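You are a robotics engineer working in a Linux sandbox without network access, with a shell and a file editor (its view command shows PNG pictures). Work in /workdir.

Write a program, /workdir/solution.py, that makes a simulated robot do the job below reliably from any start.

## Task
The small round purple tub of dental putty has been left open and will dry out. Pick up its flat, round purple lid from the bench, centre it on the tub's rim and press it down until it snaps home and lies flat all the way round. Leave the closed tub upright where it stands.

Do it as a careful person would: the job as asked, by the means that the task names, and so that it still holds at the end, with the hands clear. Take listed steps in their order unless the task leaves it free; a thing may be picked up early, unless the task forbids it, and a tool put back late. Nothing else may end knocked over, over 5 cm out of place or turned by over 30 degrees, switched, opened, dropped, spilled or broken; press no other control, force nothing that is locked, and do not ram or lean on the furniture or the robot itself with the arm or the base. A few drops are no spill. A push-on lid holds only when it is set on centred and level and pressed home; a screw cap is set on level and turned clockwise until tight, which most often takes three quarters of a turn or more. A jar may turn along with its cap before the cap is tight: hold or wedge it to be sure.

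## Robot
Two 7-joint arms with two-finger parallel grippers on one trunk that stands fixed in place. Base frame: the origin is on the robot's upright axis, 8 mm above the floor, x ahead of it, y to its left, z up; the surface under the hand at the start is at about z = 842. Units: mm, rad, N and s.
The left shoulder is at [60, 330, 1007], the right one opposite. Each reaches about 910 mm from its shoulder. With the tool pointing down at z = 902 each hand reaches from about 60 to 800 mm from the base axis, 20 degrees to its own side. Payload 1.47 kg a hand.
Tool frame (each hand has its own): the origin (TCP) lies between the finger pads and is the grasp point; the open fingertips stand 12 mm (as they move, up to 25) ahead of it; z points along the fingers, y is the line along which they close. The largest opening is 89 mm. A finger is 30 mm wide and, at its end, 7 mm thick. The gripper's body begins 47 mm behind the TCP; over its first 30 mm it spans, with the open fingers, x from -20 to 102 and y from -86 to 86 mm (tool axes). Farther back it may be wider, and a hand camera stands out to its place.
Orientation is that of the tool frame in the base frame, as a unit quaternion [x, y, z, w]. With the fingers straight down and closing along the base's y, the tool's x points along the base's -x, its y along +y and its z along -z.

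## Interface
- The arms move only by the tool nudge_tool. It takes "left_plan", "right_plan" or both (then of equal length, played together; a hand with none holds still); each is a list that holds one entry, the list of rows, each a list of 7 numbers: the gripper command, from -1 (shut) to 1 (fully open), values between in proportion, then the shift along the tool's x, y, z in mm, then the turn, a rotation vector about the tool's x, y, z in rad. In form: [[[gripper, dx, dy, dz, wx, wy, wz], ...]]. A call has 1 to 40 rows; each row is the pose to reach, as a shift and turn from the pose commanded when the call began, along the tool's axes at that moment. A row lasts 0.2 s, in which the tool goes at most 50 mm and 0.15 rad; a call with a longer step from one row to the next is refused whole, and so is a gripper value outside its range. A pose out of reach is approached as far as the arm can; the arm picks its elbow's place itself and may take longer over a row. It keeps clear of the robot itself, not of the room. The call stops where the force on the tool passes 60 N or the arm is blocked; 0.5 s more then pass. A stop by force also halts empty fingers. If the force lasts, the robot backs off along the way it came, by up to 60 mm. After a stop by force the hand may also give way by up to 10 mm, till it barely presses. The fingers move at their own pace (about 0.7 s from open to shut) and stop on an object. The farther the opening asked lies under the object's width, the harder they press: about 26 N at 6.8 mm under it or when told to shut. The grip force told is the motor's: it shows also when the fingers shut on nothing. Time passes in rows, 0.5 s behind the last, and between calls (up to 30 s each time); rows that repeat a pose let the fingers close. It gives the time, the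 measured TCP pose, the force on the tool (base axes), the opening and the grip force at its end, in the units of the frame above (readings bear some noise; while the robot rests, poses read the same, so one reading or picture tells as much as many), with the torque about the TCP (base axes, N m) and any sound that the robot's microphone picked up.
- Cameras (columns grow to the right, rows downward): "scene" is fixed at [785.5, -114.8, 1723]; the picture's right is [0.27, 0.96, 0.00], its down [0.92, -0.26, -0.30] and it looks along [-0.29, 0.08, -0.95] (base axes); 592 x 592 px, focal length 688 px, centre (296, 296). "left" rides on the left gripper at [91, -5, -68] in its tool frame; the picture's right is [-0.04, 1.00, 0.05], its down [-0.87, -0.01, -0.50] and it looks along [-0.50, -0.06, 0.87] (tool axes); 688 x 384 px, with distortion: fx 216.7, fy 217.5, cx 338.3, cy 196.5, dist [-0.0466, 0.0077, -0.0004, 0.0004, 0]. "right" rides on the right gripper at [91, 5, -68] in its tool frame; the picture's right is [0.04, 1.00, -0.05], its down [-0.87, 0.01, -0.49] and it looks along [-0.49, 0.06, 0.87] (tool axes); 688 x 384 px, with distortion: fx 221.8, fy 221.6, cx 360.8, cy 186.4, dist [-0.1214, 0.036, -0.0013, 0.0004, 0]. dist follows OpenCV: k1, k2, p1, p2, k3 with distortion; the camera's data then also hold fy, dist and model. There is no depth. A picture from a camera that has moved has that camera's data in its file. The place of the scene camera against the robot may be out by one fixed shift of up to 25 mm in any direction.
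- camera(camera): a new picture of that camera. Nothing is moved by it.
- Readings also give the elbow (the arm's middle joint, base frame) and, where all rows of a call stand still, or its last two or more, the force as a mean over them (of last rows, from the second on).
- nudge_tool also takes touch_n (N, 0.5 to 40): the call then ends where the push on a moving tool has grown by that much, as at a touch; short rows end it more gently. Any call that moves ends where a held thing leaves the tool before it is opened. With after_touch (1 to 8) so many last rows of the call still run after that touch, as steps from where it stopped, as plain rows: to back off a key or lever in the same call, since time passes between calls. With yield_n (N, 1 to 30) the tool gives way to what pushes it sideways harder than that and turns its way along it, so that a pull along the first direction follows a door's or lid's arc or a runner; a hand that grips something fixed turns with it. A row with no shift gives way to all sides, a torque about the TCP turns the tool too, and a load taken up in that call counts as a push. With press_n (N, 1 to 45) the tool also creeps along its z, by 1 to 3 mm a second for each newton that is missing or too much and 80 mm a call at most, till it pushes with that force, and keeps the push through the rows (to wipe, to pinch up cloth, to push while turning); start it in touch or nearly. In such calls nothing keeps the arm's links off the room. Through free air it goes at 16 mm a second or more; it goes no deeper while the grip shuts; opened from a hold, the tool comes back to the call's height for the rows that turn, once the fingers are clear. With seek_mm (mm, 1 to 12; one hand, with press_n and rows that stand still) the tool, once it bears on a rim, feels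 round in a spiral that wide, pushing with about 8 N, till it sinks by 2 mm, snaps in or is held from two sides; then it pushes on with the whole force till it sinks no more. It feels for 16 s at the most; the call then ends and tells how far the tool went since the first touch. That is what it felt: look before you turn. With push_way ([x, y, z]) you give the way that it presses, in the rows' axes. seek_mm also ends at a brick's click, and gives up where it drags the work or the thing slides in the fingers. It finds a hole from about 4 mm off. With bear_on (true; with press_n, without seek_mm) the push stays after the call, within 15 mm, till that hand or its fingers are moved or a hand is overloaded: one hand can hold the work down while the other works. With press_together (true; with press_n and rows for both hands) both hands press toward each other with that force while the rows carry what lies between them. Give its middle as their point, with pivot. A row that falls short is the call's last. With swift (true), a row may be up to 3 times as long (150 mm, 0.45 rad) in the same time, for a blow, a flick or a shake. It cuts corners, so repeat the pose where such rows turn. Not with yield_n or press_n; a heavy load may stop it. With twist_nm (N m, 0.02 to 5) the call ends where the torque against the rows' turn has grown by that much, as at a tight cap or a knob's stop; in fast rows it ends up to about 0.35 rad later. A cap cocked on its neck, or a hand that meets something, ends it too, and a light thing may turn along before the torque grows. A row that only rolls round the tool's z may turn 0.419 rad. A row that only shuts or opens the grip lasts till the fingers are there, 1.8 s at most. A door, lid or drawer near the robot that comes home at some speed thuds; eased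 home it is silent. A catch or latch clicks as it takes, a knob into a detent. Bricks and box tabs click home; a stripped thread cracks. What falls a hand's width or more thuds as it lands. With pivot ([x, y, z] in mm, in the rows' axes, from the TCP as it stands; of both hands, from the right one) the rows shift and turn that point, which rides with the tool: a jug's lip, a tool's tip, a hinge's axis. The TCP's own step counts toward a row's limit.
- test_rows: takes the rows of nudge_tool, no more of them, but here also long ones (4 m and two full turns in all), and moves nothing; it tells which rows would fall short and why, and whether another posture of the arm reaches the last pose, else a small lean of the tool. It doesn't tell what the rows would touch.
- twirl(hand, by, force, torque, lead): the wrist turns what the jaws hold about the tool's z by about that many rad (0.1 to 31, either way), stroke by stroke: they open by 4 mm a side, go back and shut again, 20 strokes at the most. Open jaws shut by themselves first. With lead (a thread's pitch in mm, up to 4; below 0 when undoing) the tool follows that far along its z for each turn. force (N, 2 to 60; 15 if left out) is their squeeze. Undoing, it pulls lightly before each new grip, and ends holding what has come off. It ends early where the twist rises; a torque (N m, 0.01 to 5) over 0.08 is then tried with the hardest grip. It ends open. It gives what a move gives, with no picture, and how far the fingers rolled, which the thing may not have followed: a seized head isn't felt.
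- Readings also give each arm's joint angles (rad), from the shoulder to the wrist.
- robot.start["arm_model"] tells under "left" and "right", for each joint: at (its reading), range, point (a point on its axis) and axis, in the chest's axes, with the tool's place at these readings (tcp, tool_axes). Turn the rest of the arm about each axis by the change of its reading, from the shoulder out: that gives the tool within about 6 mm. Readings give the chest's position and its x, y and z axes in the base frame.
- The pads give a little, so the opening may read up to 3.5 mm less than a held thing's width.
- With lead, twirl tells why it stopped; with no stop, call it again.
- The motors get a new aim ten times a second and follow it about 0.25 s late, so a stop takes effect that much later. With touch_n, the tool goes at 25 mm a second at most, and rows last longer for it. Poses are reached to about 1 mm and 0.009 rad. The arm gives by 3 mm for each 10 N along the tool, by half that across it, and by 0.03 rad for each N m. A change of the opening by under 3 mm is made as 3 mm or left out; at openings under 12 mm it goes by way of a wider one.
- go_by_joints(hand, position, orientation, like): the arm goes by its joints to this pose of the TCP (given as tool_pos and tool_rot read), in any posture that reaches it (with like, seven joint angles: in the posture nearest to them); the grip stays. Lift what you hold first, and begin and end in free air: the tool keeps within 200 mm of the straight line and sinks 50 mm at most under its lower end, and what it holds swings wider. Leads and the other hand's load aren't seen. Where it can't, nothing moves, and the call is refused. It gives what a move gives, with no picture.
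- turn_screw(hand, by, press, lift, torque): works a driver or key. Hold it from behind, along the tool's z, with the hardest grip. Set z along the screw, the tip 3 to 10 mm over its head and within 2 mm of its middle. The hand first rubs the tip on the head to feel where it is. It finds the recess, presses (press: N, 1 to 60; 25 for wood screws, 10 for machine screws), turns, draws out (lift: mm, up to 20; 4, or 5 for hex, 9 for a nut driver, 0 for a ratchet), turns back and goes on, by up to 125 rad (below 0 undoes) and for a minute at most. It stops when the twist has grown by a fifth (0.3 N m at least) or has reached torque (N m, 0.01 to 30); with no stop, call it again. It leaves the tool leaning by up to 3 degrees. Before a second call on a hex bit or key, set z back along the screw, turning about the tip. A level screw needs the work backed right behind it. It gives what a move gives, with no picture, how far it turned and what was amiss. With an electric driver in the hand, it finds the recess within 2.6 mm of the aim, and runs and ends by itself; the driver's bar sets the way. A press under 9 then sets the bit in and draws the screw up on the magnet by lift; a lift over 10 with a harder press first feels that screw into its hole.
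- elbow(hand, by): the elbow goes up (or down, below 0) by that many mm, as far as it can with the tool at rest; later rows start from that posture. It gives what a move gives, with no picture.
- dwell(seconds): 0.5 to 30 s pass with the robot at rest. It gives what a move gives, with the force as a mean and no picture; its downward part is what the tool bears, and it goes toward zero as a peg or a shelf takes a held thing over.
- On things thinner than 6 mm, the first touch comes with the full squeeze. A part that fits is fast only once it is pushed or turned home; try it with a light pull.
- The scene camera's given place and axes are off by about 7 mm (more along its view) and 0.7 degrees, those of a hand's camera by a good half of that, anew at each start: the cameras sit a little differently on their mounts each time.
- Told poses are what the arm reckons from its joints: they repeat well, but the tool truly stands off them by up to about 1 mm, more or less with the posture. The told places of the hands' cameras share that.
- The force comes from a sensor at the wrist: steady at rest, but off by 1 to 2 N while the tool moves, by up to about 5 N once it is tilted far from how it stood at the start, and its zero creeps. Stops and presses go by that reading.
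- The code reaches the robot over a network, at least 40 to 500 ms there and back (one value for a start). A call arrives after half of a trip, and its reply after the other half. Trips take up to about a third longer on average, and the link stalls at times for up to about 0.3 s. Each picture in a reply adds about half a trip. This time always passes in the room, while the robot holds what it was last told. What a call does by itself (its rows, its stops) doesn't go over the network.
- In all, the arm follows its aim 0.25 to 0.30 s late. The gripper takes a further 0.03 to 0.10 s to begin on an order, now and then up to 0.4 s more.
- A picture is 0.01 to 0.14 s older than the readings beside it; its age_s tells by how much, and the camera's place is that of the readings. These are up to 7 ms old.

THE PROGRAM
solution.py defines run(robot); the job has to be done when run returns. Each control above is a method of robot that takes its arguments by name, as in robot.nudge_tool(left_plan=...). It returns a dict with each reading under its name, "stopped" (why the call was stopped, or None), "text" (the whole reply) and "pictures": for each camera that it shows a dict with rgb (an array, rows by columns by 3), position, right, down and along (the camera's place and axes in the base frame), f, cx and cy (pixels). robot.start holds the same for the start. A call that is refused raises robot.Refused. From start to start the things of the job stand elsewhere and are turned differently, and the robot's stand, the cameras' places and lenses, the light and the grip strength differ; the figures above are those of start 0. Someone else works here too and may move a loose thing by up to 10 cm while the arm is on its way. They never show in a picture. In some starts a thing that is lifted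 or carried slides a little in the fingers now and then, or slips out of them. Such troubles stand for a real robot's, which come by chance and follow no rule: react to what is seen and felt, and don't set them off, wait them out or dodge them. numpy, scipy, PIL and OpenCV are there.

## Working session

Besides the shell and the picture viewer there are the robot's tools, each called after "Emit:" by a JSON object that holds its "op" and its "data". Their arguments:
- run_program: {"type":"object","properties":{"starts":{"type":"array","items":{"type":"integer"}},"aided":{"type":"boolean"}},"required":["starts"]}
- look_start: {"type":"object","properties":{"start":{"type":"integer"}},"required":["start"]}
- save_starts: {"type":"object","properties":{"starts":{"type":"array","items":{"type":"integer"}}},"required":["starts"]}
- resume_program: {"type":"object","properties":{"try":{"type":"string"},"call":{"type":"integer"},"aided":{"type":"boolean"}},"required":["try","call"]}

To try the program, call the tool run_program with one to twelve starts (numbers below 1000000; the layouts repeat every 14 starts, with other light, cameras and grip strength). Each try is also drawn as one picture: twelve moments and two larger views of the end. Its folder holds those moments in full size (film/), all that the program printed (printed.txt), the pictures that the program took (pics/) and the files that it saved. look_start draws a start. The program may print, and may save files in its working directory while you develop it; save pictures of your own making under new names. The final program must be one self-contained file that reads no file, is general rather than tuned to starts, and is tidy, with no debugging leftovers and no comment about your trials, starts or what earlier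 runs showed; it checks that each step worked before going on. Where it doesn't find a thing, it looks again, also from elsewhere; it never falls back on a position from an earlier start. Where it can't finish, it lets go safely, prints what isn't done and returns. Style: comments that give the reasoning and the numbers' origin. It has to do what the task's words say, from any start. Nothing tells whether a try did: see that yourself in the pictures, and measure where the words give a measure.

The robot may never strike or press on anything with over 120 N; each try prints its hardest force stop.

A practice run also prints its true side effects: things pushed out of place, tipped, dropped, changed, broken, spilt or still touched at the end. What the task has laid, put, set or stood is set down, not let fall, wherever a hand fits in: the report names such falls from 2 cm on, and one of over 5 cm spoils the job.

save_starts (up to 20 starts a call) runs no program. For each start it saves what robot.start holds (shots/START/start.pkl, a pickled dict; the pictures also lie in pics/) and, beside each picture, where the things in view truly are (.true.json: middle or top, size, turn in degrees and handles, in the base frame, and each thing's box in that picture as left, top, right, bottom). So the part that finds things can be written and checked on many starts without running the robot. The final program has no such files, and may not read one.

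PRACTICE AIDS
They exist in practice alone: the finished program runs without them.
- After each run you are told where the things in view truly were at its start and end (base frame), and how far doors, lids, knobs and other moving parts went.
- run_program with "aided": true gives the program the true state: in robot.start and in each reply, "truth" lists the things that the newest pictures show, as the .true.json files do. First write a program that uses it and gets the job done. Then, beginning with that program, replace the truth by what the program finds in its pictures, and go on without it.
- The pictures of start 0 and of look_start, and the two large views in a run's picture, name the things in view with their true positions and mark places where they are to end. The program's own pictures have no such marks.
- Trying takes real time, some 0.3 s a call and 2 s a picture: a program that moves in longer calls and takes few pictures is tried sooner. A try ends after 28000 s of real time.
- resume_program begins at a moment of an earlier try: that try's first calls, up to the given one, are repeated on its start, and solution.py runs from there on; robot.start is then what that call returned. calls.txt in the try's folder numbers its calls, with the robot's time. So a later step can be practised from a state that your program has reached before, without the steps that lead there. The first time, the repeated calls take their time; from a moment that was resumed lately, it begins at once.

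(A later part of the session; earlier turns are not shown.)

Emit:
{"op": "run_program", "data": {"starts": [1000,1001,1002,1003,1004,1005,1006,1007,1008,1009,1010,1011]}}

```text
start 1000: the program ran to its end; ended at 92 s after 50 calls; force stops 0; side effects: none; picture: runs/030_start1000/film.png
truly, at the start (base frame, mm): putty tub middle [722.0, 177.0, 870.0], turned 4.0 degrees; end lamp lower arm middle [603.0, -220.0, 1131.0], turned to 0.0 degrees (shut -30.0, open 30.0); end lamp swivel middle [571.0, -240.0, 899.0], turned to 0.0 degrees (shut -70.0, open 70.0); teaching lamp lower arm middle [662.0, 573.0, 1115.0], turned to 0.0 degrees (shut -30.0, open 30.0); teaching lamp swivel middle [608.0, 553.0, 899.0], turned to -0.0 degrees (shut -70.0, open 70.0)
truly, at the end (base frame, mm): putty tub middle [721.0, 177.0, 870.0], turned 4.0 degrees; end lamp lower arm middle [603.0, -220.0, 1131.0], turned to 0.0 degrees (shut -30.0, open 30.0); end lamp swivel middle [571.0, -240.0, 899.0], turned to 0.0 degrees (shut -70.0, open 70.0); putty tub lid middle [721.0, 177.0, 889.0], turned 163.0 degrees; syringe screw plunger middle [748.0, 310.0, 947.0], turned to 0.0 degrees (shut 0.0, open 360.0); dentine syringe middle [748.0, 310.0, 894.0], turned 102.0 degrees; end lamp upper arm middle [759.0, -120.0, 1355.0], turned to 0.0 degrees (shut -35.0, open 35.0); syringe screw plunger middle [745.0, 344.0, 947.0], turned to 0.0 degrees (shut 0.0, open 360.0); syringe screw plunger middle [787.0, 314.0, 947.0], turned to 0.0 degrees (shut 0.0, open 360.0); syringe cap middle [748.0, 310.0, 865.0], turned 102.0 degrees
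truly, parts that move: end lamp lower arm turns from -30 (shut) to 30 (open) degrees: 0 at the start, 0 to 0 on the way, 0 at the end; end lamp swivel turns from -70 (shut) to 70 (open) degrees: 0 at the start, 0 to 0 on the way, 0 at the end; teaching lamp lower arm turns from -30 (shut) to 30 (open) degrees: 0 at the start, 0 to 0 on the way, 0 at the end; teaching lamp swivel turns from -70 (shut) to 70 (open) degrees: -0 at the start, -0 to -0 on the way, -0 at the end; syringe screw plunger turns from 0 (shut) to 360 (open) degrees: 0 at the start, 0 to 0 on the way, 0 at the end; end lamp upper arm turns from -35 (shut) to 35 (open) degrees: 0 at the start, 0 to 0 on the way, 0 at the end; syringe screw plunger turns from 0 (shut) to 360 (open) degrees: 0 at the start, 0 to 0 on the way, 0 at the end; syringe screw plunger turns from 0 (shut) to 360 (open) degrees: 0 at the start, 0 to 0 on the way, 0 at the end
Setback: the lid has slipped out of the fingers.
The lid has snapped home and lies flat on the tub.

start 1001: the program ran to its end; ended at 69 s after 37 calls; force stops 0; side effects: none; picture: runs/030_start1001/film.png
truly, at the start (base frame, mm): putty tub middle [753.0, 122.0, 860.0], turned -42.0 degrees; end lamp lower arm middle [594.0, -208.0, 1121.0], turned to 0.0 degrees (shut -30.0, open 30.0); end lamp swivel middle [564.0, -231.0, 889.0], turned to 0.0 degrees (shut -70.0, open 70.0); syringe screw plunger middle [692.0, 332.0, 937.0], turned to 0.0 degrees (shut 0.0, open 360.0); syringe screw plunger middle [686.0, 366.0, 937.0], turned to 0.0 degrees (shut 0.0, open 360.0); putty tub lid middle [764.0, -46.0, 847.0], turned 109.0 degrees; syringe screw plunger middle [705.0, 369.0, 937.0], turned to 0.0 degrees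 (shut 0.0, open 360.0); dentine syringe middle [692.0, 332.0, 884.0], turned 107.0 degrees; syringe screw plunger middle [730.0, 339.0, 937.0], turned to 0.0 degrees (shut 0.0, open 360.0); teaching lamp lower arm middle [583.0, 586.0, 1106.0], turned to 0.0 degrees (shut -30.0, open 30.0); dentine syringe middle [686.0, 366.0, 884.0], turned 103.0 degrees; end lamp upper arm middle [741.0, -95.0, 1345.0], turned to 0.0 degrees (shut -35.0, open 35.0); syringe screw plunger middle [724.0, 373.0, 937.0], turned to 0.0 degrees (shut 0.0, open 360.0); syringe screw plunger middle [661.0, 469.0, 937.0], turned to -0.0 degrees (shut 0.0, open 360.0); syringe screw plunger middle [750.0, 343.0, 937.0], turned to 0.0 degrees (shut 0.0, open 360.0); dentine syringe middle [705.0, 369.0, 884.0], turned 90.0 degrees
truly, at the end (base frame, mm): end lamp lower arm middle [594.0, -208.0, 1121.0], turned to 0.0 degrees (shut -30.0, open 30.0); end lamp swivel middle [564.0, -231.0, 889.0], turned to 0.0 degrees (shut -70.0, open 70.0); putty tub lid middle [752.0, 122.0, 879.0], turned 137.0 degrees; syringe screw plunger middle [692.0, 332.0, 937.0], turned to 0.0 degrees (shut 0.0, open 360.0); end lamp upper arm middle [741.0, -95.0, 1345.0], turned to 0.0 degrees (shut -35.0, open 35.0); dentine syringe middle [692.0, 332.0, 884.0], turned 107.0 degrees; syringe screw plunger middle [686.0, 366.0, 937.0], turned to 0.0 degrees (shut 0.0, open 360.0); loose tip cap middle [839.0, -36.0, 849.0], turned -156.0 degrees; felt polishing pad middle [816.0, 162.0, 850.0], turned 139.0 degrees; syringe screw plunger middle [730.0, 339.0, 937.0], turned to 0.0 degrees (shut 0.0, open 360.0); dappen dish middle [845.0, 20.0, 850.0], turned 93.0 degrees; syringe cap middle [692.0, 332.0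, 855.0], turned 107.0 degrees; syringe screw plunger middle [705.0, 369.0, 937.0], turned to 0.0 degrees (shut 0.0, open 360.0); dentine syringe middle [686.0, 366.0, 884.0], turned 103.0 degrees; syringe screw plunger middle [750.0, 343.0, 937.0], turned to 0.0 degrees (shut 0.0, open 360.0); dentine syringe middle [730.0, 339.0, 884.0], turned 105.0 degrees
truly, parts that move: end lamp lower arm turns from -30 (shut) to 30 (open) degrees: 0 at the start, 0 to 0 on the way, 0 at the end; end lamp swivel turns from -70 (shut) to 70 (open) degrees: 0 at the start, 0 to 0 on the way, 0 at the end; syringe screw plunger turns from 0 (shut) to 360 (open) degrees: 0 at the start, 0 to 0 on the way, 0 at the end; syringe screw plunger turns from 0 (shut) to 360 (open) degrees: 0 at the start, 0 to 0 on the way, 0 at the end; syringe screw plunger turns from 0 (shut) to 360 (open) degrees: 0 at the start, 0 to 0 on the way, 0 at the end; syringe screw plunger turns from 0 (shut) to 360 (open) degrees: 0 at the start, 0 to 0 on the way, 0 at the end; teaching lamp lower arm turns from -30 (shut) to 30 (open) degrees: 0 at the start, 0 to 0 on the way, 0 at the end; end lamp upper arm turns from -35 (shut) to 35 (open) degrees: 0 at the start, 0 to 0 on the way, 0 at the end
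The lid has snapped home and lies flat on the tub.

start 1002: the program ran to its end; ended at 70 s after 37 calls; force stops 0; side effects: none; picture: runs/030_start1002/film.png
truly, at the start (base frame, mm): putty tub middle [794.0, 158.0, 868.0], turned -71.0 degrees; end lamp lower arm middle [609.0, -283.0, 1129.0], turned to 0.0 degrees (shut -30.0, open 30.0); end lamp swivel middle [580.0, -306.0, 897.0], turned to 0.0 degrees (shut -70.0, open 70.0); syringe screw plunger middle [698.0, 260.0, 945.0], turned to 0.0 degrees (shut 0.0, open 360.0); syringe screw plunger middle [691.0, 293.0, 945.0], turned to 0.0 degrees (shut 0.0, open 360.0); dentine syringe middle [698.0, 260.0, 892.0], turned 108.0 degrees; syringe screw plunger middle [710.0, 297.0, 945.0], turned to 0.0 degrees (shut 0.0, open 360.0); dentine syringe middle [691.0, 293.0, 892.0], turned 104.0 degrees; putty tub lid middle [772.0, -127.0, 855.0], turned 82.0 degrees; teaching lamp lower arm middle [583.0, 512.0, 1114.0], turned to 0.0 degrees (shut -30.0, open 30.0); teaching lamp swivel middle [532.0, 486.0, 897.0], turned to -0.0 degrees (shut -70.0, open 70.0); syringe screw plunger middle [736.0, 268.0, 945.0], turned to 0.0 degrees (shut 0.0, open 360.0); syringe cap middle [698.0, 260.0, 863.0], turned 108.0 degrees; syringe screw plunger middle [729.0, 301.0, 945.0], turned to 0.0 degrees (shut 0.0, open 360.0); dentine syringe middle [710.0, 297.0, 892.0], turned 91.0 degrees; syringe cap middle [691.0, 293.0, 863.0], turned 104.0 degrees
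truly, at the end (base frame, mm): end lamp lower arm middle [609.0, -283.0, 1129.0], turned to 0.0 degrees (shut -30.0, open 30.0); syringe screw plunger middle [698.0, 260.0, 945.0], turned to 0.0 degrees (shut 0.0, open 360.0); end lamp swivel middle [580.0, -306.0, 897.0], turned to 0.0 degrees (shut -70.0, open 70.0); dentine syringe middle [698.0, 260.0, 892.0], turned 108.0 degrees; syringe screw plunger middle [691.0, 293.0, 945.0], turned to 0.0 degrees (shut 0.0, open 360.0); syringe screw plunger middle [736.0, 268.0, 945.0], turned to 0.0 degrees (shut 0.0, open 360.0); syringe screw plunger middle [710.0, 297.0, 945.0], turned to 0.0 degrees (shut 0.0, open 360.0); syringe cap middle [698.0, 260.0, 863.0], turned 108.0 degrees; dentine syringe middle [691.0, 293.0, 892.0], turned 104.0 degrees; putty tub lid middle [795.0, 159.0, 887.0], turned 130.0 degrees; syringe screw plunger middle [755.0, 271.0, 945.0], turned to 0.0 degrees (shut 0.0, open 360.0); dentine syringe middle [736.0, 268.0, 892.0], turned 106.0 degrees; syringe screw plunger middle [729.0, 301.0, 945.0], turned to 0.0 degrees (shut 0.0, open 360.0); dentine syringe middle [710.0, 297.0, 892.0], turned 91.0 degrees; dentine syringe rack middle [723.0, 282.0, 884.0], turned 101.0 degrees; syringe cap middle [691.0, 293.0, 863.0], turned 104.0 degrees
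truly, parts that move: end lamp lower arm turns from -30 (shut) to 30 (open) degrees: 0 at the start, 0 to 0 on the way, 0 at the end; end lamp swivel turns from -70 (shut) to 70 (open) degrees: 0 at the start, 0 to 0 on the way, 0 at the end; syringe screw plunger turns from 0 (shut) to 360 (open) degrees: 0 at the start, 0 to 0 on the way, 0 at the end; syringe screw plunger turns from 0 (shut) to 360 (open) degrees: 0 at the start, 0 to 0 on the way, 0 at the end; syringe screw plunger turns from 0 (shut) to 360 (open) degrees: 0 at the start, 0 to 0 on the way, 0 at the end; teaching lamp lower arm turns from -30 (shut) to 30 (open) degrees: 0 at the start, 0 to 0 on the way, 0 at the end; teaching lamp swivel turns from -70 (shut) to 70 (open) degrees: -0 at the start, -0 to -0 on the way, -0 at the end; syringe screw plunger turns from 0 (shut) to 360 (open) degrees: 0 at the start, 0 to 0 on the way, 0 at the end
The lid has snapped home and lies flat on the tub.

start 1003: the program ran to its end; ended at 89 s after 42 calls; force stops 0; side effects: none; picture: runs/030_start1003/film.png
truly, at the start (base frame, mm): putty tub middle [762.0, 96.0, 874.0], turned -36.0 degrees; end lamp lower arm middle [622.0, -288.0, 1135.0], turned to 0.0 degrees (shut -30.0, open 30.0); end lamp swivel middle [589.0, -307.0, 903.0], turned to 0.0 degrees (shut -70.0, open 70.0)
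truly, at the end (base frame, mm): putty tub middle [762.0, 96.0, 874.0], turned -37.0 degrees; putty tub lid middle [762.0, 96.0, 893.0], turned -175.0 degrees; end lamp lower arm middle [622.0, -288.0, 1135.0], turned to 0.0 degrees (shut -30.0, open 30.0); end lamp swivel middle [589.0, -307.0, 903.0], turned to 0.0 degrees (shut -70.0, open 70.0); syringe screw plunger middle [783.0, 238.0, 952.0], turned to 0.0 degrees (shut 0.0, open 360.0); teaching lamp swivel middle [650.0, 484.0, 903.0], turned to -0.0 degrees (shut -70.0, open 70.0); dentine syringe middle [783.0, 238.0, 898.0], turned 101.0 degrees; syringe screw plunger middle [781.0, 271.0, 952.0], turned to 0.0 degrees (shut 0.0, open 360.0); teaching lamp lower arm middle [704.0, 503.0, 1120.0], turned to 0.0 degrees (shut -30.0, open 30.0); syringe cap middle [783.0, 238.0, 869.0], turned 101.0 degrees; syringe screw plunger middle [822.0, 240.0, 952.0], turned to 0.0 degrees (shut 0.0, open 360.0); dentine syringe middle [781.0, 271.0, 898.0], turned 97.0 degrees; syringe screw plunger middle [800.0, 273.0, 952.0], turned to 0.0 degrees (shut 0.0, open 360.0); dentine syringe middle [822.0, 240.0, 898.0], turned 99.0 degrees; syringe cap middle [781.0, 271.0, 869.0], turned 97.0 degrees; dentine syringe middle [800.0, 273.0, 898.0], turned 84.0 degrees
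truly, parts that move: end lamp lower arm turns from -30 (shut) to 30 (open) degrees: 0 at the start, 0 to 0 on the way, 0 at the end; end lamp swivel turns from -70 (shut) to 70 (open) degrees: 0 at the start, 0 to 0 on the way, 0 at the end; teaching lamp swivel turns from -70 (shut) to 70 (open) degrees: -0 at the start, -0 to -0 on the way, -0 at the end; teaching lamp lower arm turns from -30 (shut) to 30 (open) degrees: 0 at the start, 0 to 0 on the way, 0 at the end; syringe screw plunger turns from 0 (shut) to 360 (open) degrees: 0 at the start, 0 to 0 on the way, 0 at the end; syringe screw plunger turns from 0 (shut) to 360 (open) degrees: 0 at the start, 0 to 0 on the way, 0 at the end; syringe screw plunger turns from 0 (shut) to 360 (open) degrees: 0 at the start, 0 to 0 on the way, 0 at the end; syringe screw plunger turns from 0 (shut) to 360 (open) degrees: 0 at the start, 0 to 0 on the way, 0 at the end
The lid has snapped home and lies flat on the tub.

start 1004: the program ran to its end; ended at 67 s after 37 calls; force stops 0; side effects: none; picture: runs/030_start1004/film.png
truly, at the start (base frame, mm): putty tub middle [691.0, 109.0, 858.0], turned 29.0 degrees; end lamp lower arm middle [614.0, -260.0, 1120.0], turned to 0.0 degrees (shut -30.0, open 30.0); end lamp swivel middle [585.0, -283.0, 888.0], turned to 0.0 degrees (shut -70.0, open 70.0); syringe screw plunger middle [710.0, 281.0, 936.0], turned to -0.0 degrees (shut 0.0, open 360.0); syringe screw plunger middle [704.0, 314.0, 936.0], turned to -0.0 degrees (shut 0.0, open 360.0); putty tub lid middle [780.0, -112.0, 845.0], turned 143.0 degrees
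truly, at the end (base frame, mm): putty tub lid middle [690.0, 108.0, 878.0], turned -173.0 degrees; end lamp lower arm middle [614.0, -260.0, 1120.0], turned to 0.0 degrees (shut -30.0, open 30.0); end lamp swivel middle [585.0, -283.0, 888.0], turned to 0.0 degrees (shut -70.0, open 70.0); syringe screw plunger middle [710.0, 281.0, 936.0], turned to -0.0 degrees (shut 0.0, open 360.0); dentine syringe middle [710.0, 281.0, 883.0], turned 108.0 degrees; syringe screw plunger middle [704.0, 314.0, 936.0], turned to -0.0 degrees (shut 0.0, open 360.0); syringe screw plunger middle [748.0, 288.0, 936.0], turned to -0.0 degrees (shut 0.0, open 360.0); syringe screw plunger middle [723.0, 318.0, 936.0], turned to -0.0 degrees (shut 0.0, open 360.0); syringe cap middle [710.0, 281.0, 854.0], turned 108.0 degrees; dentine syringe middle [704.0, 314.0, 883.0], turned 104.0 degrees; syringe screw plunger middle [768.0, 292.0, 936.0], turned to 0.0 degrees (shut 0.0, open 360.0); dentine syringe middle [748.0, 288.0, 883.0], turned 106.0 degrees; syringe screw plunger middle [742.0, 321.0, 936.0], turned to -0.0 degrees (shut 0.0, open 360.0); dentine syringe middle [723.0, 318.0, 883.0], turned 91.0 degrees; dentine syringe rack middle [736.0, 303.0, 875.0], turned 101.0 degrees; syringe cap middle [704.0, 314.0, 854.0], turned 104.0 degrees
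truly, parts that move: end lamp lower arm turns from -30 (shut) to 30 (open) degrees: 0 at the start, 0 to 0 on the way, 0 at the end; end lamp swivel turns from -70 (shut) to 70 (open) degrees: 0 at the start, 0 to 0 on the way, 0 at the end; syringe screw plunger turns from 0 (shut) to 360 (open) degrees: -0 at the start, -0 to -0 on the way, -0 at the end; syringe screw plunger turns from 0 (shut) to 360 (open) degrees: -0 at the start, -0 to -0 on the way, -0 at the end; teaching lamp lower arm turns from -30 (shut) to 30 (open) degrees: 0 at the start, 0 to 0 on the way, 0 at the end; teaching lamp swivel turns from -70 (shut) to 70 (open) degrees: -0 at the start, -0 to -0 on the way, -0 at the end; syringe screw plunger turns from 0 (shut) to 360 (open) degrees: -0 at the start, -0 to -0 on the way, -0 at the end; syringe screw plunger turns from 0 (shut) to 360 (open) degrees: 0 at the start, 0 to 0 on the way, 0 at the end
The lid has snapped home and lies flat on the tub.

start 1005: the program ran to its end; ended at 78 s after 37 calls; force stops 0; side effects: none; picture: runs/030_start1005/film.png
truly, at the start (base frame, mm): putty tub middle [738.0, 100.0, 865.0], turned 110.0 degrees; end lamp lower arm middle [618.0, -311.0, 1126.0], turned to 0.0 degrees (shut -30.0, open 30.0); end lamp swivel middle [588.0, -333.0, 894.0], turned to 0.0 degrees (shut -70.0, open 70.0); syringe screw plunger middle [728.0, 228.0, 942.0], turned to -0.0 degrees (shut 0.0, open 360.0); syringe screw plunger middle [723.0, 261.0, 942.0], turned to -0.0 degrees (shut 0.0, open 360.0); dentine syringe middle [728.0, 228.0, 889.0], turned 106.0 degrees; syringe screw plunger middle [742.0, 264.0, 942.0], turned to -0.0 degrees (shut 0.0, open 360.0); dentine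 syringe middle [723.0, 261.0, 889.0], turned 102.0 degrees; syringe screw plunger middle [766.0, 234.0, 942.0], turned to -0.0 degrees (shut 0.0, open 360.0); syringe screw plunger middle [700.0, 365.0, 942.0], turned to -0.0 degrees (shut 0.0, open 360.0); syringe screw plunger middle [761.0, 267.0, 942.0], turned to -0.0 degrees (shut 0.0, open 360.0); dentine syringe middle [742.0, 264.0, 889.0], turned 89.0 degrees; dentine syringe rack middle [754.0, 249.0, 881.0], turned 99.0 degrees; syringe screw plunger middle [719.0, 368.0, 942.0], turned to -0.0 degrees (shut 0.0, open 360.0); syringe screw plunger middle [694.0, 399.0, 942.0], turned to -0.0 degrees (shut 0.0, open 360.0); teaching lamp swivel middle [572.0, 460.0, 894.0], turned to -0.0 degrees (shut -70.0, open 70.0)
truly, at the end (base frame, mm): putty tub lid middle [738.0, 100.0, 884.0], turned 131.0 degrees; end lamp lower arm middle [618.0, -311.0, 1126.0], turned to 0.0 degrees (shut -30.0, open 30.0); syringe screw plunger middle [728.0, 228.0, 942.0], turned to -0.0 degrees (shut 0.0, open 360.0); end lamp swivel middle [588.0, -333.0, 894.0], turned to 0.0 degrees (shut -70.0, open 70.0); syringe screw plunger middle [723.0, 261.0, 942.0], turned to -0.0 degrees (shut 0.0, open 360.0); dentine syringe middle [728.0, 228.0, 889.0], turned 106.0 degrees; syringe screw plunger middle [742.0, 264.0, 942.0], turned to -0.0 degrees (shut 0.0, open 360.0); syringe screw plunger middle [766.0, 234.0, 942.0], turned to -0.0 degrees (shut 0.0, open 360.0); dentine syringe middle [723.0, 261.0, 889.0], turned 102.0 degrees; syringe cap middle [728.0, 228.0, 860.0], turned 106.0 degrees; syringe screw plunger middle [761.0, 267.0, 942.0], turned to -0.0 degrees (shut 0.0, open 360.0); dentine syringe middle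 [742.0, 264.0, 889.0], turned 89.0 degrees; syringe screw plunger middle [786.0, 237.0, 942.0], turned to 0.0 degrees (shut 0.0, open 360.0); dentine syringe middle [766.0, 234.0, 889.0], turned 104.0 degrees; dentine syringe rack middle [754.0, 249.0, 881.0], turned 99.0 degrees; syringe screw plunger middle [780.0, 270.0, 942.0], turned to -0.0 degrees (shut 0.0, open 360.0)
truly, parts that move: end lamp lower arm turns from -30 (shut) to 30 (open) degrees: 0 at the start, 0 to 0 on the way, 0 at the end; end lamp swivel turns from -70 (shut) to 70 (open) degrees: 0 at the start, 0 to 0 on the way, 0 at the end; syringe screw plunger turns from 0 (shut) to 360 (open) degrees: -0 at the start, -0 to -0 on the way, -0 at the end; syringe screw plunger turns from 0 (shut) to 360 (open) degrees: -0 at the start, -0 to -0 on the way, -0 at the end; syringe screw plunger turns from 0 (shut) to 360 (open) degrees: -0 at the start, -0 to -0 on the way, -0 at the end; syringe screw plunger turns from 0 (shut) to 360 (open) degrees: -0 at the start, -0 to -0 on the way, -0 at the end; syringe screw plunger turns from 0 (shut) to 360 (open) degrees: -0 at the start, -0 to -0 on the way, -0 at the end; syringe screw plunger turns from 0 (shut) to 360 (open) degrees: -0 at the start, -0 to -0 on the way, -0 at the end
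The lid has snapped home and lies flat on the tub.

start 1006: the program ran to its end; ended at 91 s after 42 calls; force stops 0; side effects: none; picture: runs/030_start1006/film.png
truly, at the start (base frame, mm): putty tub middle [832.0, 80.0, 872.0], turned 10.0 degrees; end lamp lower arm middle [579.0, -346.0, 1133.0], turned to 0.0 degrees (shut -30.0, open 30.0); end lamp swivel middle [546.0, -365.0, 902.0], turned to 0.0 degrees (shut -70.0, open 70.0); syringe screw plunger middle [745.0, 178.0, 950.0], turned to 0.0 degrees (shut 0.0, open 360.0); syringe screw plunger middle [744.0, 212.0, 950.0], turned to 0.0 degrees (shut 0.0, open 360.0); syringe screw plunger middle [763.0, 213.0, 950.0], turned to 0.0 degrees (shut 0.0, open 360.0); dentine syringe middle [745.0, 178.0, 896.0], turned 100.0 degrees; dentine syringe middle [744.0, 212.0, 896.0], turned 96.0 degrees
truly, at the end (base frame, mm): putty tub middle [832.0, 81.0, 872.0], turned 11.0 degrees; syringe screw plunger middle [745.0, 178.0, 950.0], turned to 0.0 degrees (shut 0.0, open 360.0); syringe screw plunger middle [744.0, 212.0, 950.0], turned to 0.0 degrees (shut 0.0, open 360.0); dentine syringe middle [745.0, 178.0, 896.0], turned 100.0 degrees; syringe screw plunger middle [763.0, 213.0, 950.0], turned to 0.0 degrees (shut 0.0, open 360.0); teaching lamp lower arm middle [670.0, 444.0, 1118.0], turned to 0.0 degrees (shut -30.0, open 30.0); dentine syringe middle [744.0, 212.0, 896.0], turned 96.0 degrees; syringe screw plunger middle [784.0, 180.0, 950.0], turned to 0.0 degrees (shut 0.0, open 360.0); teaching lamp swivel middle [615.0, 426.0, 902.0], turned to -0.0 degrees (shut -70.0, open 70.0); syringe screw plunger middle [783.0, 214.0, 950.0], turned to 0.0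 degrees (shut 0.0, open 360.0); dentine syringe middle [763.0, 213.0, 896.0], turned 83.0 degrees; dentine syringe middle [784.0, 180.0, 896.0], turned 98.0 degrees; end lamp lower arm middle [579.0, -346.0, 1133.0], turned to 0.0 degrees (shut -30.0, open 30.0); syringe screw plunger middle [804.0, 181.0, 950.0], turned to 0.0 degrees (shut 0.0, open 360.0); dentine syringe rack middle [774.0, 196.0, 888.0], turned 93.0 degrees; dentine syringe middle [783.0, 214.0, 896.0], turned 94.0 degrees
truly, parts that move: end lamp lower arm turns from -30 (shut) to 30 (open) degrees: 0 at the start, 0 to 0 on the way, 0 at the end; end lamp swivel turns from -70 (shut) to 70 (open) degrees: 0 at the start, 0 to 0 on the way, 0 at the end; syringe screw plunger turns from 0 (shut) to 360 (open) degrees: 0 at the start, 0 to 0 on the way, 0 at the end; syringe screw plunger turns from 0 (shut) to 360 (open) degrees: 0 at the start, 0 to 0 on the way, 0 at the end; syringe screw plunger turns from 0 (shut) to 360 (open) degrees: 0 at the start, 0 to 0 on the way, 0 at the end; teaching lamp lower arm turns from -30 (shut) to 30 (open) degrees: 0 at the start, 0 to 0 on the way, 0 at the end; teaching lamp swivel turns from -70 (shut) to 70 (open) degrees: -0 at the start, -0 to -0 on the way, -0 at the end; syringe screw plunger turns from 0 (shut) to 360 (open) degrees: 0 at the start, 0 to 0 on the way, 0 at the end
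The lid has snapped home and lies flat on the tub.

start 1007: the program ran to its end; ended at 82 s after 45 calls; force stops 0; side effects: none; picture: runs/030_start1007/film.png
truly, at the start (base frame, mm): putty tub middle [629.0, 75.0, 874.0], turned 60.0 degrees; end lamp lower arm middle [568.0, -239.0, 1135.0], turned to 0.0 degrees (shut -30.0, open 30.0); end lamp swivel middle [537.0, -261.0, 903.0], turned to 0.0 degrees (shut -70.0, open 70.0); syringe screw plunger middle [680.0, 299.0, 952.0], turned to 0.0 degrees (shut 0.0, open 360.0); syringe screw plunger middle [675.0, 332.0, 952.0], turned to 0.0 degrees (shut 0.0, open 360.0); dentine syringe middle [680.0, 299.0, 898.0], turned 106.0 degrees; syringe screw plunger middle [694.0, 335.0, 952.0], turned to 0.0 degrees (shut 0.0, open 360.0); dentine syringe middle [675.0, 332.0, 898.0], turned 102.0 degrees; end lamp upper arm middle [718.0, -130.0, 1359.0], turned to 0.0 degrees (shut -35.0, open 35.0); syringe screw plunger middle [718.0, 305.0, 952.0], turned to 0.0 degrees (shut 0.0, open 360.0); syringe screw plunger middle [713.0, 338.0, 952.0], turned to 0.0 degrees (shut 0.0, open 360.0); syringe screw plunger middle [652.0, 436.0, 952.0], turned to -0.0 degrees (shut 0.0, open 360.0); dentine syringe middle [694.0, 335.0, 898.0], turned 89.0 degrees; syringe screw plunger middle [738.0, 308.0, 952.0], turned to 0.0 degrees (shut 0.0, open 360.0); dentine syringe rack middle [706.0, 320.0, 890.0], turned 99.0 degrees; teaching lamp lower arm middle [577.0, 555.0, 1120.0], turned to 0.0 degrees (shut -30.0, open 30.0)
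truly, at the end (base frame, mm): putty tub lid middle [629.0, 74.0, 893.0], turned 121.0 degrees; end lamp lower arm middle [568.0, -239.0, 1135.0], turned to 0.0 degrees (shut -30.0, open 30.0); end lamp swivel middle [537.0, -261.0, 903.0], turned to 0.0 degrees (shut -70.0, open 70.0); syringe screw plunger middle [680.0, 299.0, 952.0], turned to 0.0 degrees (shut 0.0, open 360.0); dentine syringe middle [680.0, 299.0, 898.0], turned 106.0 degrees; syringe screw plunger middle [675.0, 332.0, 952.0], turned to 0.0 degrees (shut 0.0, open 360.0); syringe screw plunger middle [718.0, 305.0, 952.0], turned to 0.0 degrees (shut 0.0, open 360.0); syringe cap middle [680.0, 299.0, 869.0], turned 106.0 degrees; loose tip cap middle [810.0, -54.0, 863.0], turned -179.0 degrees; syringe screw plunger middle [694.0, 335.0, 952.0], turned to 0.0 degrees (shut 0.0, open 360.0); dentine syringe middle [675.0, 332.0, 898.0], turned 102.0 degrees; syringe screw plunger middle [738.0, 308.0, 952.0], turned to 0.0 degrees (shut 0.0, open 360.0); dentine syringe middle [718.0, 305.0, 898.0], turned 104.0 degrees; felt polishing pad middle [799.0, 167.0, 864.0], turned 75.0 degrees; syringe screw plunger middle [713.0, 338.0, 952.0], turned to 0.0 degrees (shut 0.0, open 360.0); dentine syringe rack middle [706.0, 320.0, 890.0], turned 99.0 degrees
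truly, parts that move: end lamp lower arm turns from -30 (shut) to 30 (open) degrees: 0 at the start, 0 to 0 on the way, 0 at the end; end lamp swivel turns from -70 (shut) to 70 (open) degrees: 0 at the start, 0 to 0 on the way, 0 at the end; syringe screw plunger turns from 0 (shut) to 360 (open) degrees: 0 at the start, 0 to 0 on the way, 0 at the end; syringe screw plunger turns from 0 (shut) to 360 (open) degrees: 0 at the start, 0 to 0 on the way, 0 at the end; syringe screw plunger turns from 0 (shut) to 360 (open) degrees: 0 at the start, 0 to 0 on the way, 0 at the end; end lamp upper arm turns from -35 (shut) to 35 (open) degrees: 0 at the start, 0 to 0 on the way, 0 at the end; syringe screw plunger turns from 0 (shut) to 360 (open) degrees: 0 at the start, 0 to 0 on the way, 0 at the end; syringe screw plunger turns from 0 (shut) to 360 (open) degrees: 0 at the start, 0 to 0 on the way, 0 at the end
The lid has snapped home and lies flat on the tub.

start 1008: the program ran to its end; ended at 79 s after 37 calls; force stops 0; side effects: none; picture: runs/030_start1008/film.png
truly, at the start (base frame, mm): putty tub middle [818.0, 36.0, 858.0], turned -164.0 degrees; end lamp lower arm middle [572.0, -333.0, 1119.0], turned to 0.0 degrees (shut -30.0, open 30.0); end lamp swivel middle [539.0, -352.0, 887.0], turned to 0.0 degrees (shut -70.0, open 70.0); syringe screw plunger middle [733.0, 192.0, 935.0], turned to 0.0 degrees (shut 0.0, open 360.0); syringe screw plunger middle [731.0, 226.0, 935.0], turned to 0.0 degrees (shut 0.0, open 360.0); end lamp upper arm middle [731.0, -238.0, 1343.0], turned to 0.0 degrees (shut -35.0, open 35.0); dentine syringe middle [733.0, 192.0, 882.0], turned 101.0 degrees; putty tub lid middle [756.0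, -196.0, 845.0], turned 67.0 degrees; syringe screw plunger middle [750.0, 227.0, 935.0], turned to 0.0 degrees (shut 0.0, open 360.0); dentine syringe middle [731.0, 226.0, 882.0], turned 97.0 degrees; syringe screw plunger middle [772.0, 195.0, 935.0], turned to 0.0 degrees (shut 0.0, open 360.0); dentine syringe middle [750.0, 227.0, 882.0], turned 84.0 degrees; syringe screw plunger middle [770.0, 229.0, 935.0], turned to 0.0 degrees (shut 0.0, open 360.0); syringe screw plunger middle [718.0, 332.0, 935.0], turned to -0.0 degrees (shut 0.0, open 360.0); dentine syringe rack middle [761.0, 211.0, 874.0], turned 94.0 degrees; dentine syringe middle [772.0, 195.0, 882.0], turned 99.0 degrees
truly, at the end (base frame, mm): end lamp lower arm middle [572.0, -333.0, 1119.0], turned to 0.0 degrees (shut -30.0, open 30.0); end lamp swivel middle [539.0, -352.0, 887.0], turned to 0.0 degrees (shut -70.0, open 70.0); syringe screw plunger middle [733.0, 192.0, 935.0], turned to 0.0 degrees (shut 0.0, open 360.0); syringe screw plunger middle [731.0, 226.0, 935.0], turned to 0.0 degrees (shut 0.0, open 360.0); dentine syringe middle [733.0, 192.0, 882.0], turned 101.0 degrees; syringe screw plunger middle [750.0, 227.0, 935.0], turned to 0.0 degrees (shut 0.0, open 360.0); syringe screw plunger middle [772.0, 195.0, 935.0], turned to 0.0 degrees (shut 0.0, open 360.0); dentine syringe middle [731.0, 226.0, 882.0], turned 97.0 degrees; syringe cap middle [733.0, 192.0, 853.0], turned 101.0 degrees; syringe screw plunger middle [770.0, 229.0, 935.0], turned to 0.0 degrees (shut 0.0, open 360.0); syringe screw plunger middle [791.0, 196.0, 935.0], turned to 0.0 degrees (shut 0.0, open 360.0); dentine syringe middle [750.0, 227.0, 882.0], turned 84.0 degrees; dentine syringe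 middle [772.0, 195.0, 882.0], turned 99.0 degrees; dentine syringe rack middle [761.0, 211.0, 874.0], turned 94.0 degrees; syringe cap middle [731.0, 226.0, 853.0], turned 97.0 degrees; putty tub lid middle [818.0, 37.0, 877.0], turned 107.0 degrees
truly, parts that move: end lamp lower arm turns from -30 (shut) to 30 (open) degrees: 0 at the start, 0 to 0 on the way, 0 at the end; end lamp swivel turns from -70 (shut) to 70 (open) degrees: 0 at the start, 0 to 0 on the way, 0 at the end; syringe screw plunger turns from 0 (shut) to 360 (open) degrees: 0 at the start, 0 to 0 on the way, 0 at the end; syringe screw plunger turns from 0 (shut) to 360 (open) degrees: 0 at the start, 0 to 0 on the way, 0 at the end; end lamp upper arm turns from -35 (shut) to 35 (open) degrees: 0 at the start, 0 to 0 on the way, 0 at the end; syringe screw plunger turns from 0 (shut) to 360 (open) degrees: 0 at the start, 0 to 0 on the way, 0 at the end; syringe screw plunger turns from 0 (shut) to 360 (open) degrees: 0 at the start, 0 to 0 on the way, 0 at the end; syringe screw plunger turns from 0 (shut) to 360 (open) degrees: 0 at the start, 0 to 0 on the way, 0 at the end
The lid has snapped home and lies flat on the tub.

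start 1009: the program ran to its end; ended at 70 s after 37 calls; force stops 0; side effects: none; picture: runs/030_start1009/film.png
truly, at the start (base frame, mm): putty tub middle [645.0, 144.0, 874.0], turned -19.0 degrees; end lamp lower arm middle [580.0, -135.0, 1136.0], turned to 0.0 degrees (shut -30.0, open 30.0); end lamp swivel middle [551.0, -158.0, 904.0], turned to 0.0 degrees (shut -70.0, open 70.0); syringe screw plunger middle [670.0, 407.0, 952.0], turned to 0.0 degrees (shut 0.0, open 360.0); syringe screw plunger middle [663.0, 441.0, 952.0], turned to 0.0 degrees (shut 0.0, open 360.0); dentine syringe middle [670.0, 407.0, 899.0], turned 108.0 degrees; syringe screw plunger middle [683.0, 444.0, 952.0], turned to 0.0 degrees (shut 0.0, open 360.0); syringe screw plunger middle [708.0, 415.0, 952.0], turned to 0.0 degrees (shut 0.0, open 360.0); dentine syringe middle [663.0, 441.0, 899.0], turned 104.0 degrees; syringe cap middle [670.0, 407.0, 870.0], turned 108.0 degrees; syringe screw plunger middle [702.0, 448.0, 952.0], turned to 0.0 degrees (shut 0.0, open 360.0); syringe screw plunger middle [727.0, 419.0, 952.0], turned to 0.0 degrees (shut 0.0, open 360.0); dentine syringe middle [683.0, 444.0, 899.0], turned 91.0 degrees; dentine syringe middle [708.0, 415.0, 899.0], turned 106.0 degrees; dentine syringe rack middle [695.0, 430.0, 891.0], turned 101.0 degrees; syringe cap middle [663.0, 441.0, 870.0], turned 104.0 degrees
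truly, at the end (base frame, mm): end lamp lower arm middle [580.0, -135.0, 1136.0], turned to 0.0 degrees (shut -30.0, open 30.0); end lamp swivel middle [551.0, -158.0, 904.0], turned to 0.0 degrees (shut -70.0, open 70.0); putty tub lid middle [645.0, 144.0, 894.0], turned 148.0 degrees; end lamp upper arm middle [726.0, -20.0, 1359.0], turned to 0.0 degrees (shut -35.0, open 35.0); loose tip cap middle [816.0, 31.0, 863.0], turned -169.0 degrees; stain pot lid middle [841.0, -21.0, 878.0], turned 133.0 degrees; stain pot middle [841.0, -21.0, 865.0], turned 133.0 degrees; syringe screw plunger middle [670.0, 407.0, 952.0], turned to 0.0 degrees (shut 0.0, open 360.0)
truly, parts that move: end lamp lower arm turns from -30 (shut) to 30 (open) degrees: 0 at the start, 0 to 0 on the way, 0 at the end; end lamp swivel turns from -70 (shut) to 70 (open) degrees: 0 at the start, 0 to 0 on the way, 0 at the end; syringe screw plunger turns from 0 (shut) to 360 (open) degrees: 0 at the start, 0 to 0 on the way, 0 at the end; syringe screw plunger turns from 0 (shut) to 360 (open) degrees: 0 at the start, 0 to 0 on the way, 0 at the end; syringe screw plunger turns from 0 (shut) to 360 (open) degrees: 0 at the start, 0 to 0 on the way, 0 at the end; syringe screw plunger turns from 0 (shut) to 360 (open) degrees: 0 at the start, 0 to 0 on the way, 0 at the end; syringe screw plunger turns from 0 (shut) to 360 (open) degrees: 0 at the start, 0 to 0 on the way, 0 at the end; syringe screw plunger turns from 0 (shut) to 360 (open) degrees: 0 at the start, 0 to 0 on the way, 0 at the end
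The lid has snapped home and lies flat on the tub.

start 1010: the program ran to its end; ended at 72 s after 37 calls; force stops 0; side effects: none; picture: runs/030_start1010/film.png
truly, at the start (base frame, mm): putty tub middle [719.0, 108.0, 868.0], turned 20.0 degrees; end lamp lower arm middle [564.0, -260.0, 1129.0], turned to 0.0 degrees (shut -30.0, open 30.0); syringe screw plunger middle [746.0, 259.0, 946.0], turned to 0.0 degrees (shut 0.0, open 360.0); end lamp swivel middle [531.0, -278.0, 897.0], turned to 0.0 degrees (shut -70.0, open 70.0); syringe screw plunger middle [745.0, 293.0, 946.0], turned to 0.0 degrees (shut 0.0, open 360.0); dentine syringe middle [746.0, 259.0, 892.0], turned 98.0 degrees; syringe screw plunger middle [765.0, 293.0, 946.0], turned to 0.0 degrees (shut 0.0, open 360.0); dentine syringe middle [745.0, 293.0, 892.0], turned 94.0 degrees; syringe screw plunger middle [785.0, 260.0, 946.0], turned to 0.0 degrees (shut 0.0, open 360.0); syringe screw plunger middle [737.0, 399.0, 946.0], turned to -0.0 degrees (shut 0.0, open 360.0); syringe screw plunger middle [784.0, 294.0, 946.0], turned to 0.0 degrees (shut 0.0, open 360.0); dentine syringe middle [765.0, 293.0, 892.0], turned 81.0 degrees; dentine syringe rack middle [775.0, 277.0, 884.0], turned 91.0 degrees; syringe screw plunger middle [805.0, 260.0, 946.0], turned to 0.0 degrees (shut 0.0, open 360.0); dentine syringe middle [785.0, 260.0, 892.0], turned 96.0 degrees; syringe screw plunger middle [756.0, 400.0, 946.0], turned to -0.0 degrees (shut 0.0, open 360.0)
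truly, at the end (base frame, mm): end lamp lower arm middle [564.0, -260.0, 1129.0], turned to 0.0 degrees (shut -30.0, open 30.0); putty tub lid middle [719.0, 109.0, 887.0], turned 158.0 degrees; end lamp swivel middle [531.0, -278.0, 897.0], turned to 0.0 degrees (shut -70.0, open 70.0); syringe screw plunger middle [746.0, 259.0, 946.0], turned to 0.0 degrees (shut 0.0, open 360.0); dentine syringe middle [746.0, 259.0, 892.0], turned 98.0 degrees; syringe screw plunger middle [745.0, 293.0, 946.0], turned to 0.0 degrees (shut 0.0, open 360.0); syringe screw plunger middle [785.0, 260.0, 946.0], turned to 0.0 degrees (shut 0.0, open 360.0); syringe cap middle [746.0, 259.0, 863.0], turned 98.0 degrees; syringe screw plunger middle [765.0, 293.0, 946.0], turned to 0.0 degrees (shut 0.0, open 360.0); dentine syringe middle [745.0, 293.0, 892.0], turned 94.0 degrees; syringe screw plunger middle [805.0, 260.0, 946.0], turned to 0.0 degrees (shut 0.0, open 360.0); dentine syringe middle [785.0, 260.0, 892.0], turned 96.0 degrees; syringe screw plunger middle [784.0, 294.0, 946.0], turned to 0.0 degrees (shut 0.0, open 360.0); dentine syringe rack middle [775.0, 277.0, 884.0], turned 91.0 degrees; felt polishing pad middle [844.0, 104.0, 858.0], turned 137.0 degrees; dentine syringe middle [765.0, 293.0, 892.0], turned 81.0 degrees
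truly, parts that move: end lamp lower arm turns from -30 (shut) to 30 (open) degrees: 0 at the start, 0 to 0 on the way, 0 at the end; syringe screw plunger turns from 0 (shut) to 360 (open) degrees: 0 at the start, 0 to 0 on the way, 0 at the end; end lamp swivel turns from -70 (shut) to 70 (open) degrees: 0 at the start, 0 to 0 on the way, 0 at the end; syringe screw plunger turns from 0 (shut) to 360 (open) degrees: 0 at the start, 0 to 0 on the way, 0 at the end; syringe screw plunger turns from 0 (shut) to 360 (open) degrees: 0 at the start, 0 to 0 on the way, 0 at the end; syringe screw plunger turns from 0 (shut) to 360 (open) degrees: 0 at the start, 0 to 0 on the way, 0 at the end; syringe screw plunger turns from 0 (shut) to 360 (open) degrees: -0 at the start, -0 to -0 on the way, -0 at the end; syringe screw plunger turns from 0 (shut) to 360 (open) degrees: 0 at the start, 0 to 0 on the way, 0 at the end
The lid has snapped home and lies flat on the tub.

start 1011: the program ran to its end; ended at 69 s after 37 calls; force stops 0; side effects: none; picture: runs/030_start1011/film.png
truly, at the start (base frame, mm): putty tub middle [744.0, 98.0, 858.0], turned 49.0 degrees; end lamp lower arm middle [566.0, -275.0, 1120.0], turned to 0.0 degrees (shut -30.0, open 30.0); end lamp swivel middle [535.0, -296.0, 888.0], turned to 0.0 degrees (shut -70.0, open 70.0); syringe screw plunger middle [696.0, 259.0, 936.0], turned to 0.0 degrees (shut 0.0, open 360.0); syringe screw plunger middle [692.0, 293.0, 936.0], turned to 0.0 degrees (shut 0.0, open 360.0); syringe screw plunger middle [711.0, 295.0, 936.0], turned to 0.0 degrees (shut 0.0, open 360.0); dentine syringe middle [696.0, 259.0, 883.0], turned 104.0 degrees; dentine syringe middle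 [692.0, 293.0, 883.0], turned 100.0 degrees; syringe screw plunger middle [735.0, 264.0, 936.0], turned to 0.0 degrees (shut 0.0, open 360.0); syringe screw plunger middle [730.0, 298.0, 936.0], turned to 0.0 degrees (shut 0.0, open 360.0); syringe screw plunger middle [673.0, 398.0, 936.0], turned to -0.0 degrees (shut 0.0, open 360.0); teaching lamp lower arm middle [602.0, 519.0, 1104.0], turned to 0.0 degrees (shut -30.0, open 30.0); dentine syringe middle [711.0, 295.0, 883.0], turned 87.0 degrees; syringe screw plunger middle [754.0, 266.0, 936.0], turned to 0.0 degrees (shut 0.0, open 360.0)
truly, at the end (base frame, mm): end lamp lower arm middle [566.0, -275.0, 1120.0], turned to 0.0 degrees (shut -30.0, open 30.0); end lamp swivel middle [535.0, -296.0, 888.0], turned to 0.0 degrees (shut -70.0, open 70.0); putty tub lid middle [743.0, 99.0, 877.0], turned 142.0 degrees; syringe screw plunger middle [696.0, 259.0, 936.0], turned to 0.0 degrees (shut 0.0, open 360.0); dentine syringe middle [696.0, 259.0, 883.0], turned 104.0 degrees; syringe screw plunger middle [692.0, 293.0, 936.0], turned to 0.0 degrees (shut 0.0, open 360.0); syringe screw plunger middle [735.0, 264.0, 936.0], turned to 0.0 degrees (shut 0.0, open 360.0); syringe screw plunger middle [711.0, 295.0, 936.0], turned to 0.0 degrees (shut 0.0, open 360.0); syringe cap middle [696.0, 259.0, 853.0], turned 104.0 degrees; dentine syringe middle [692.0, 293.0, 883.0], turned 100.0 degrees; syringe screw plunger middle [754.0, 266.0, 936.0], turned to 0.0 degrees (shut 0.0, open 360.0); dentine syringe middle [735.0, 264.0, 883.0], turned 102.0 degrees; syringe screw plunger middle [730.0, 298.0, 936.0], turned to 0.0 degrees (shut 0.0, open 360.0); dentine syringe rack middle [723.0, 280.0, 874.0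], turned 97.0 degrees; dentine syringe middle [711.0, 295.0, 883.0], turned 87.0 degrees; dappen dish middle [818.0, -28.0, 849.0], turned 39.0 degrees
truly, parts that move: end lamp lower arm turns from -30 (shut) to 30 (open) degrees: 0 at the start, 0 to 0 on the way, 0 at the end; end lamp swivel turns from -70 (shut) to 70 (open) degrees: 0 at the start, 0 to 0 on the way, 0 at the end; syringe screw plunger turns from 0 (shut) to 360 (open) degrees: 0 at the start, 0 to 0 on the way, 0 at the end; syringe screw plunger turns from 0 (shut) to 360 (open) degrees: 0 at the start, 0 to 0 on the way, 0 at the end; syringe screw plunger turns from 0 (shut) to 360 (open) degrees: 0 at the start, 0 to 0 on the way, 0 at the end; syringe screw plunger turns from 0 (shut) to 360 (open) degrees: 0 at the start, 0 to 0 on the way, 0 at the end; syringe screw plunger turns from 0 (shut) to 360 (open) degrees: 0 at the start, 0 to 0 on the way, 0 at the end; syringe screw plunger turns from 0 (shut) to 360 (open) degrees: -0 at the start, -0 to -0 on the way, -0 at the end
The lid has snapped home and lies flat on the tub.
```

View /workdir/runs/030_start1006/film.png

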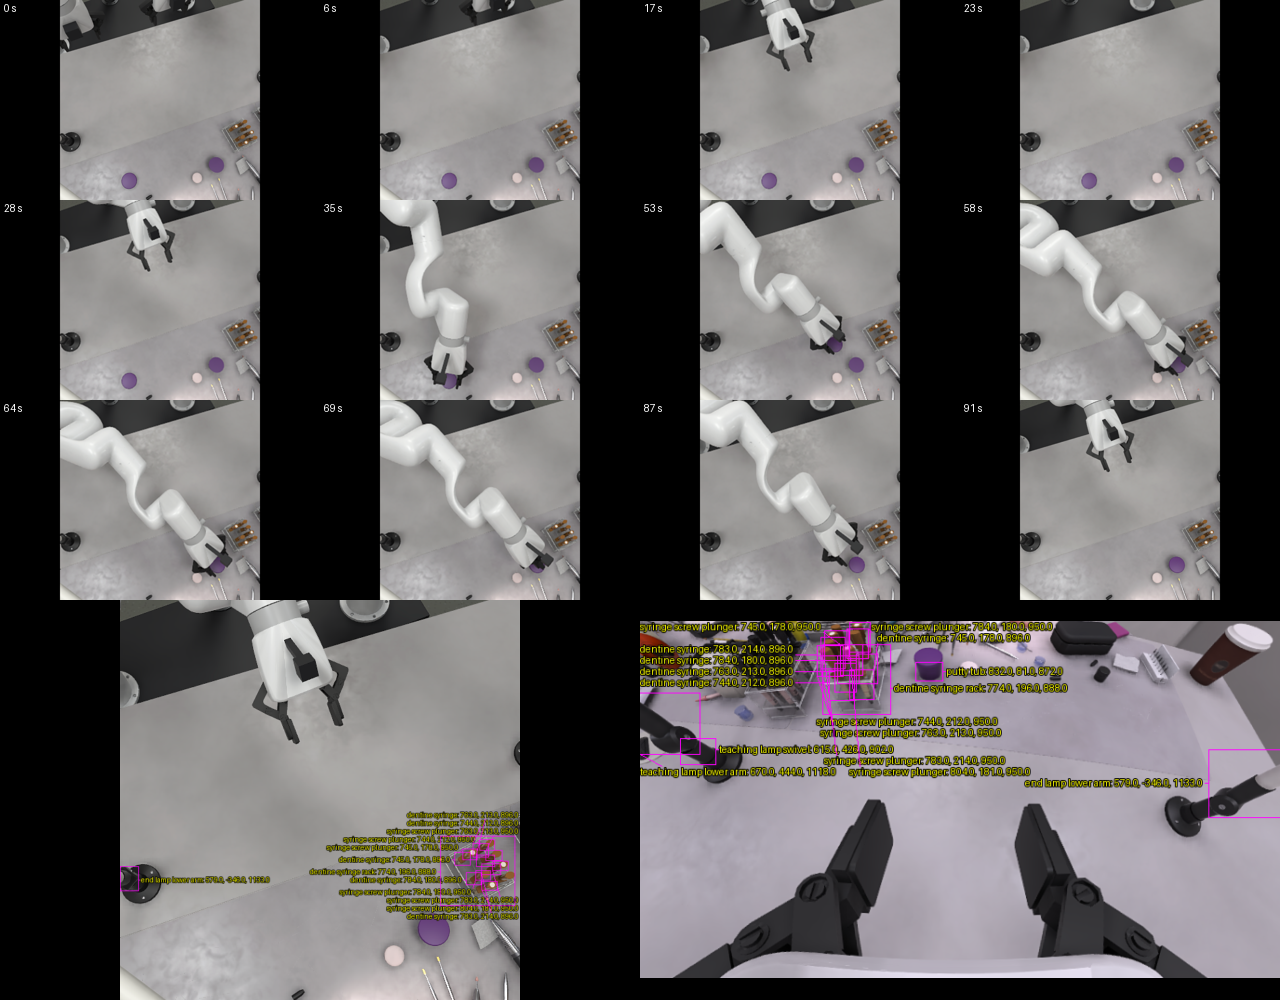

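```bash
cd /workdir && ls runs/030_start1006/pics | tail -6; cut -c1-130 runs/030_start1007/calls.txt | tail -26; echo; cut -c1-130 runs/030_start1000/calls.txt | sed -n 14,30p
```

```text
038_right.json
038_right.png
042_right.json
042_right.png
051_right.json
051_right.png
20 41.8 s camera
21 44.1 s nudge_tool
22 44.4 s camera
23 47.1 s nudge_tool
24 47.4 s camera
25 48.7 s nudge_tool
26 49.0 s camera
27 51.3 s nudge_tool
28 51.6 s camera
29 53.0 s nudge_tool
30 53.2 s camera
31 55.7 s nudge_tool
32 55.9 s camera
33 57.9 s nudge_tool
34 59.1 s nudge_tool
35 59.3 s camera
36 61.5 s nudge_tool
37 62.6 s nudge_tool
38 65.2 s nudge_tool
39 66.8 s nudge_tool
40 74.2 s nudge_tool
41 75.8 s nudge_tool
42 76.0 s camera
43 77.3 s nudge_tool
44 79.3 s nudge_tool
45 81.7 s nudge_tool

14 30.1 s nudge_tool
15 31.7 s nudge_tool
16 34.9 s nudge_tool
17 36.5 s nudge_tool
18 38.5 s nudge_tool
19 40.0 s nudge_tool
20 40.0 s camera
21 42.7 s nudge_tool
22 42.8 s camera
23 44.3 s nudge_tool
24 44.4 s camera
25 52.1 s nudge_tool
26 52.2 s camera
27 54.2 s nudge_tool
28 55.8 s nudge_tool
29 59.8 s nudge_tool
30 59.9 s camera
```

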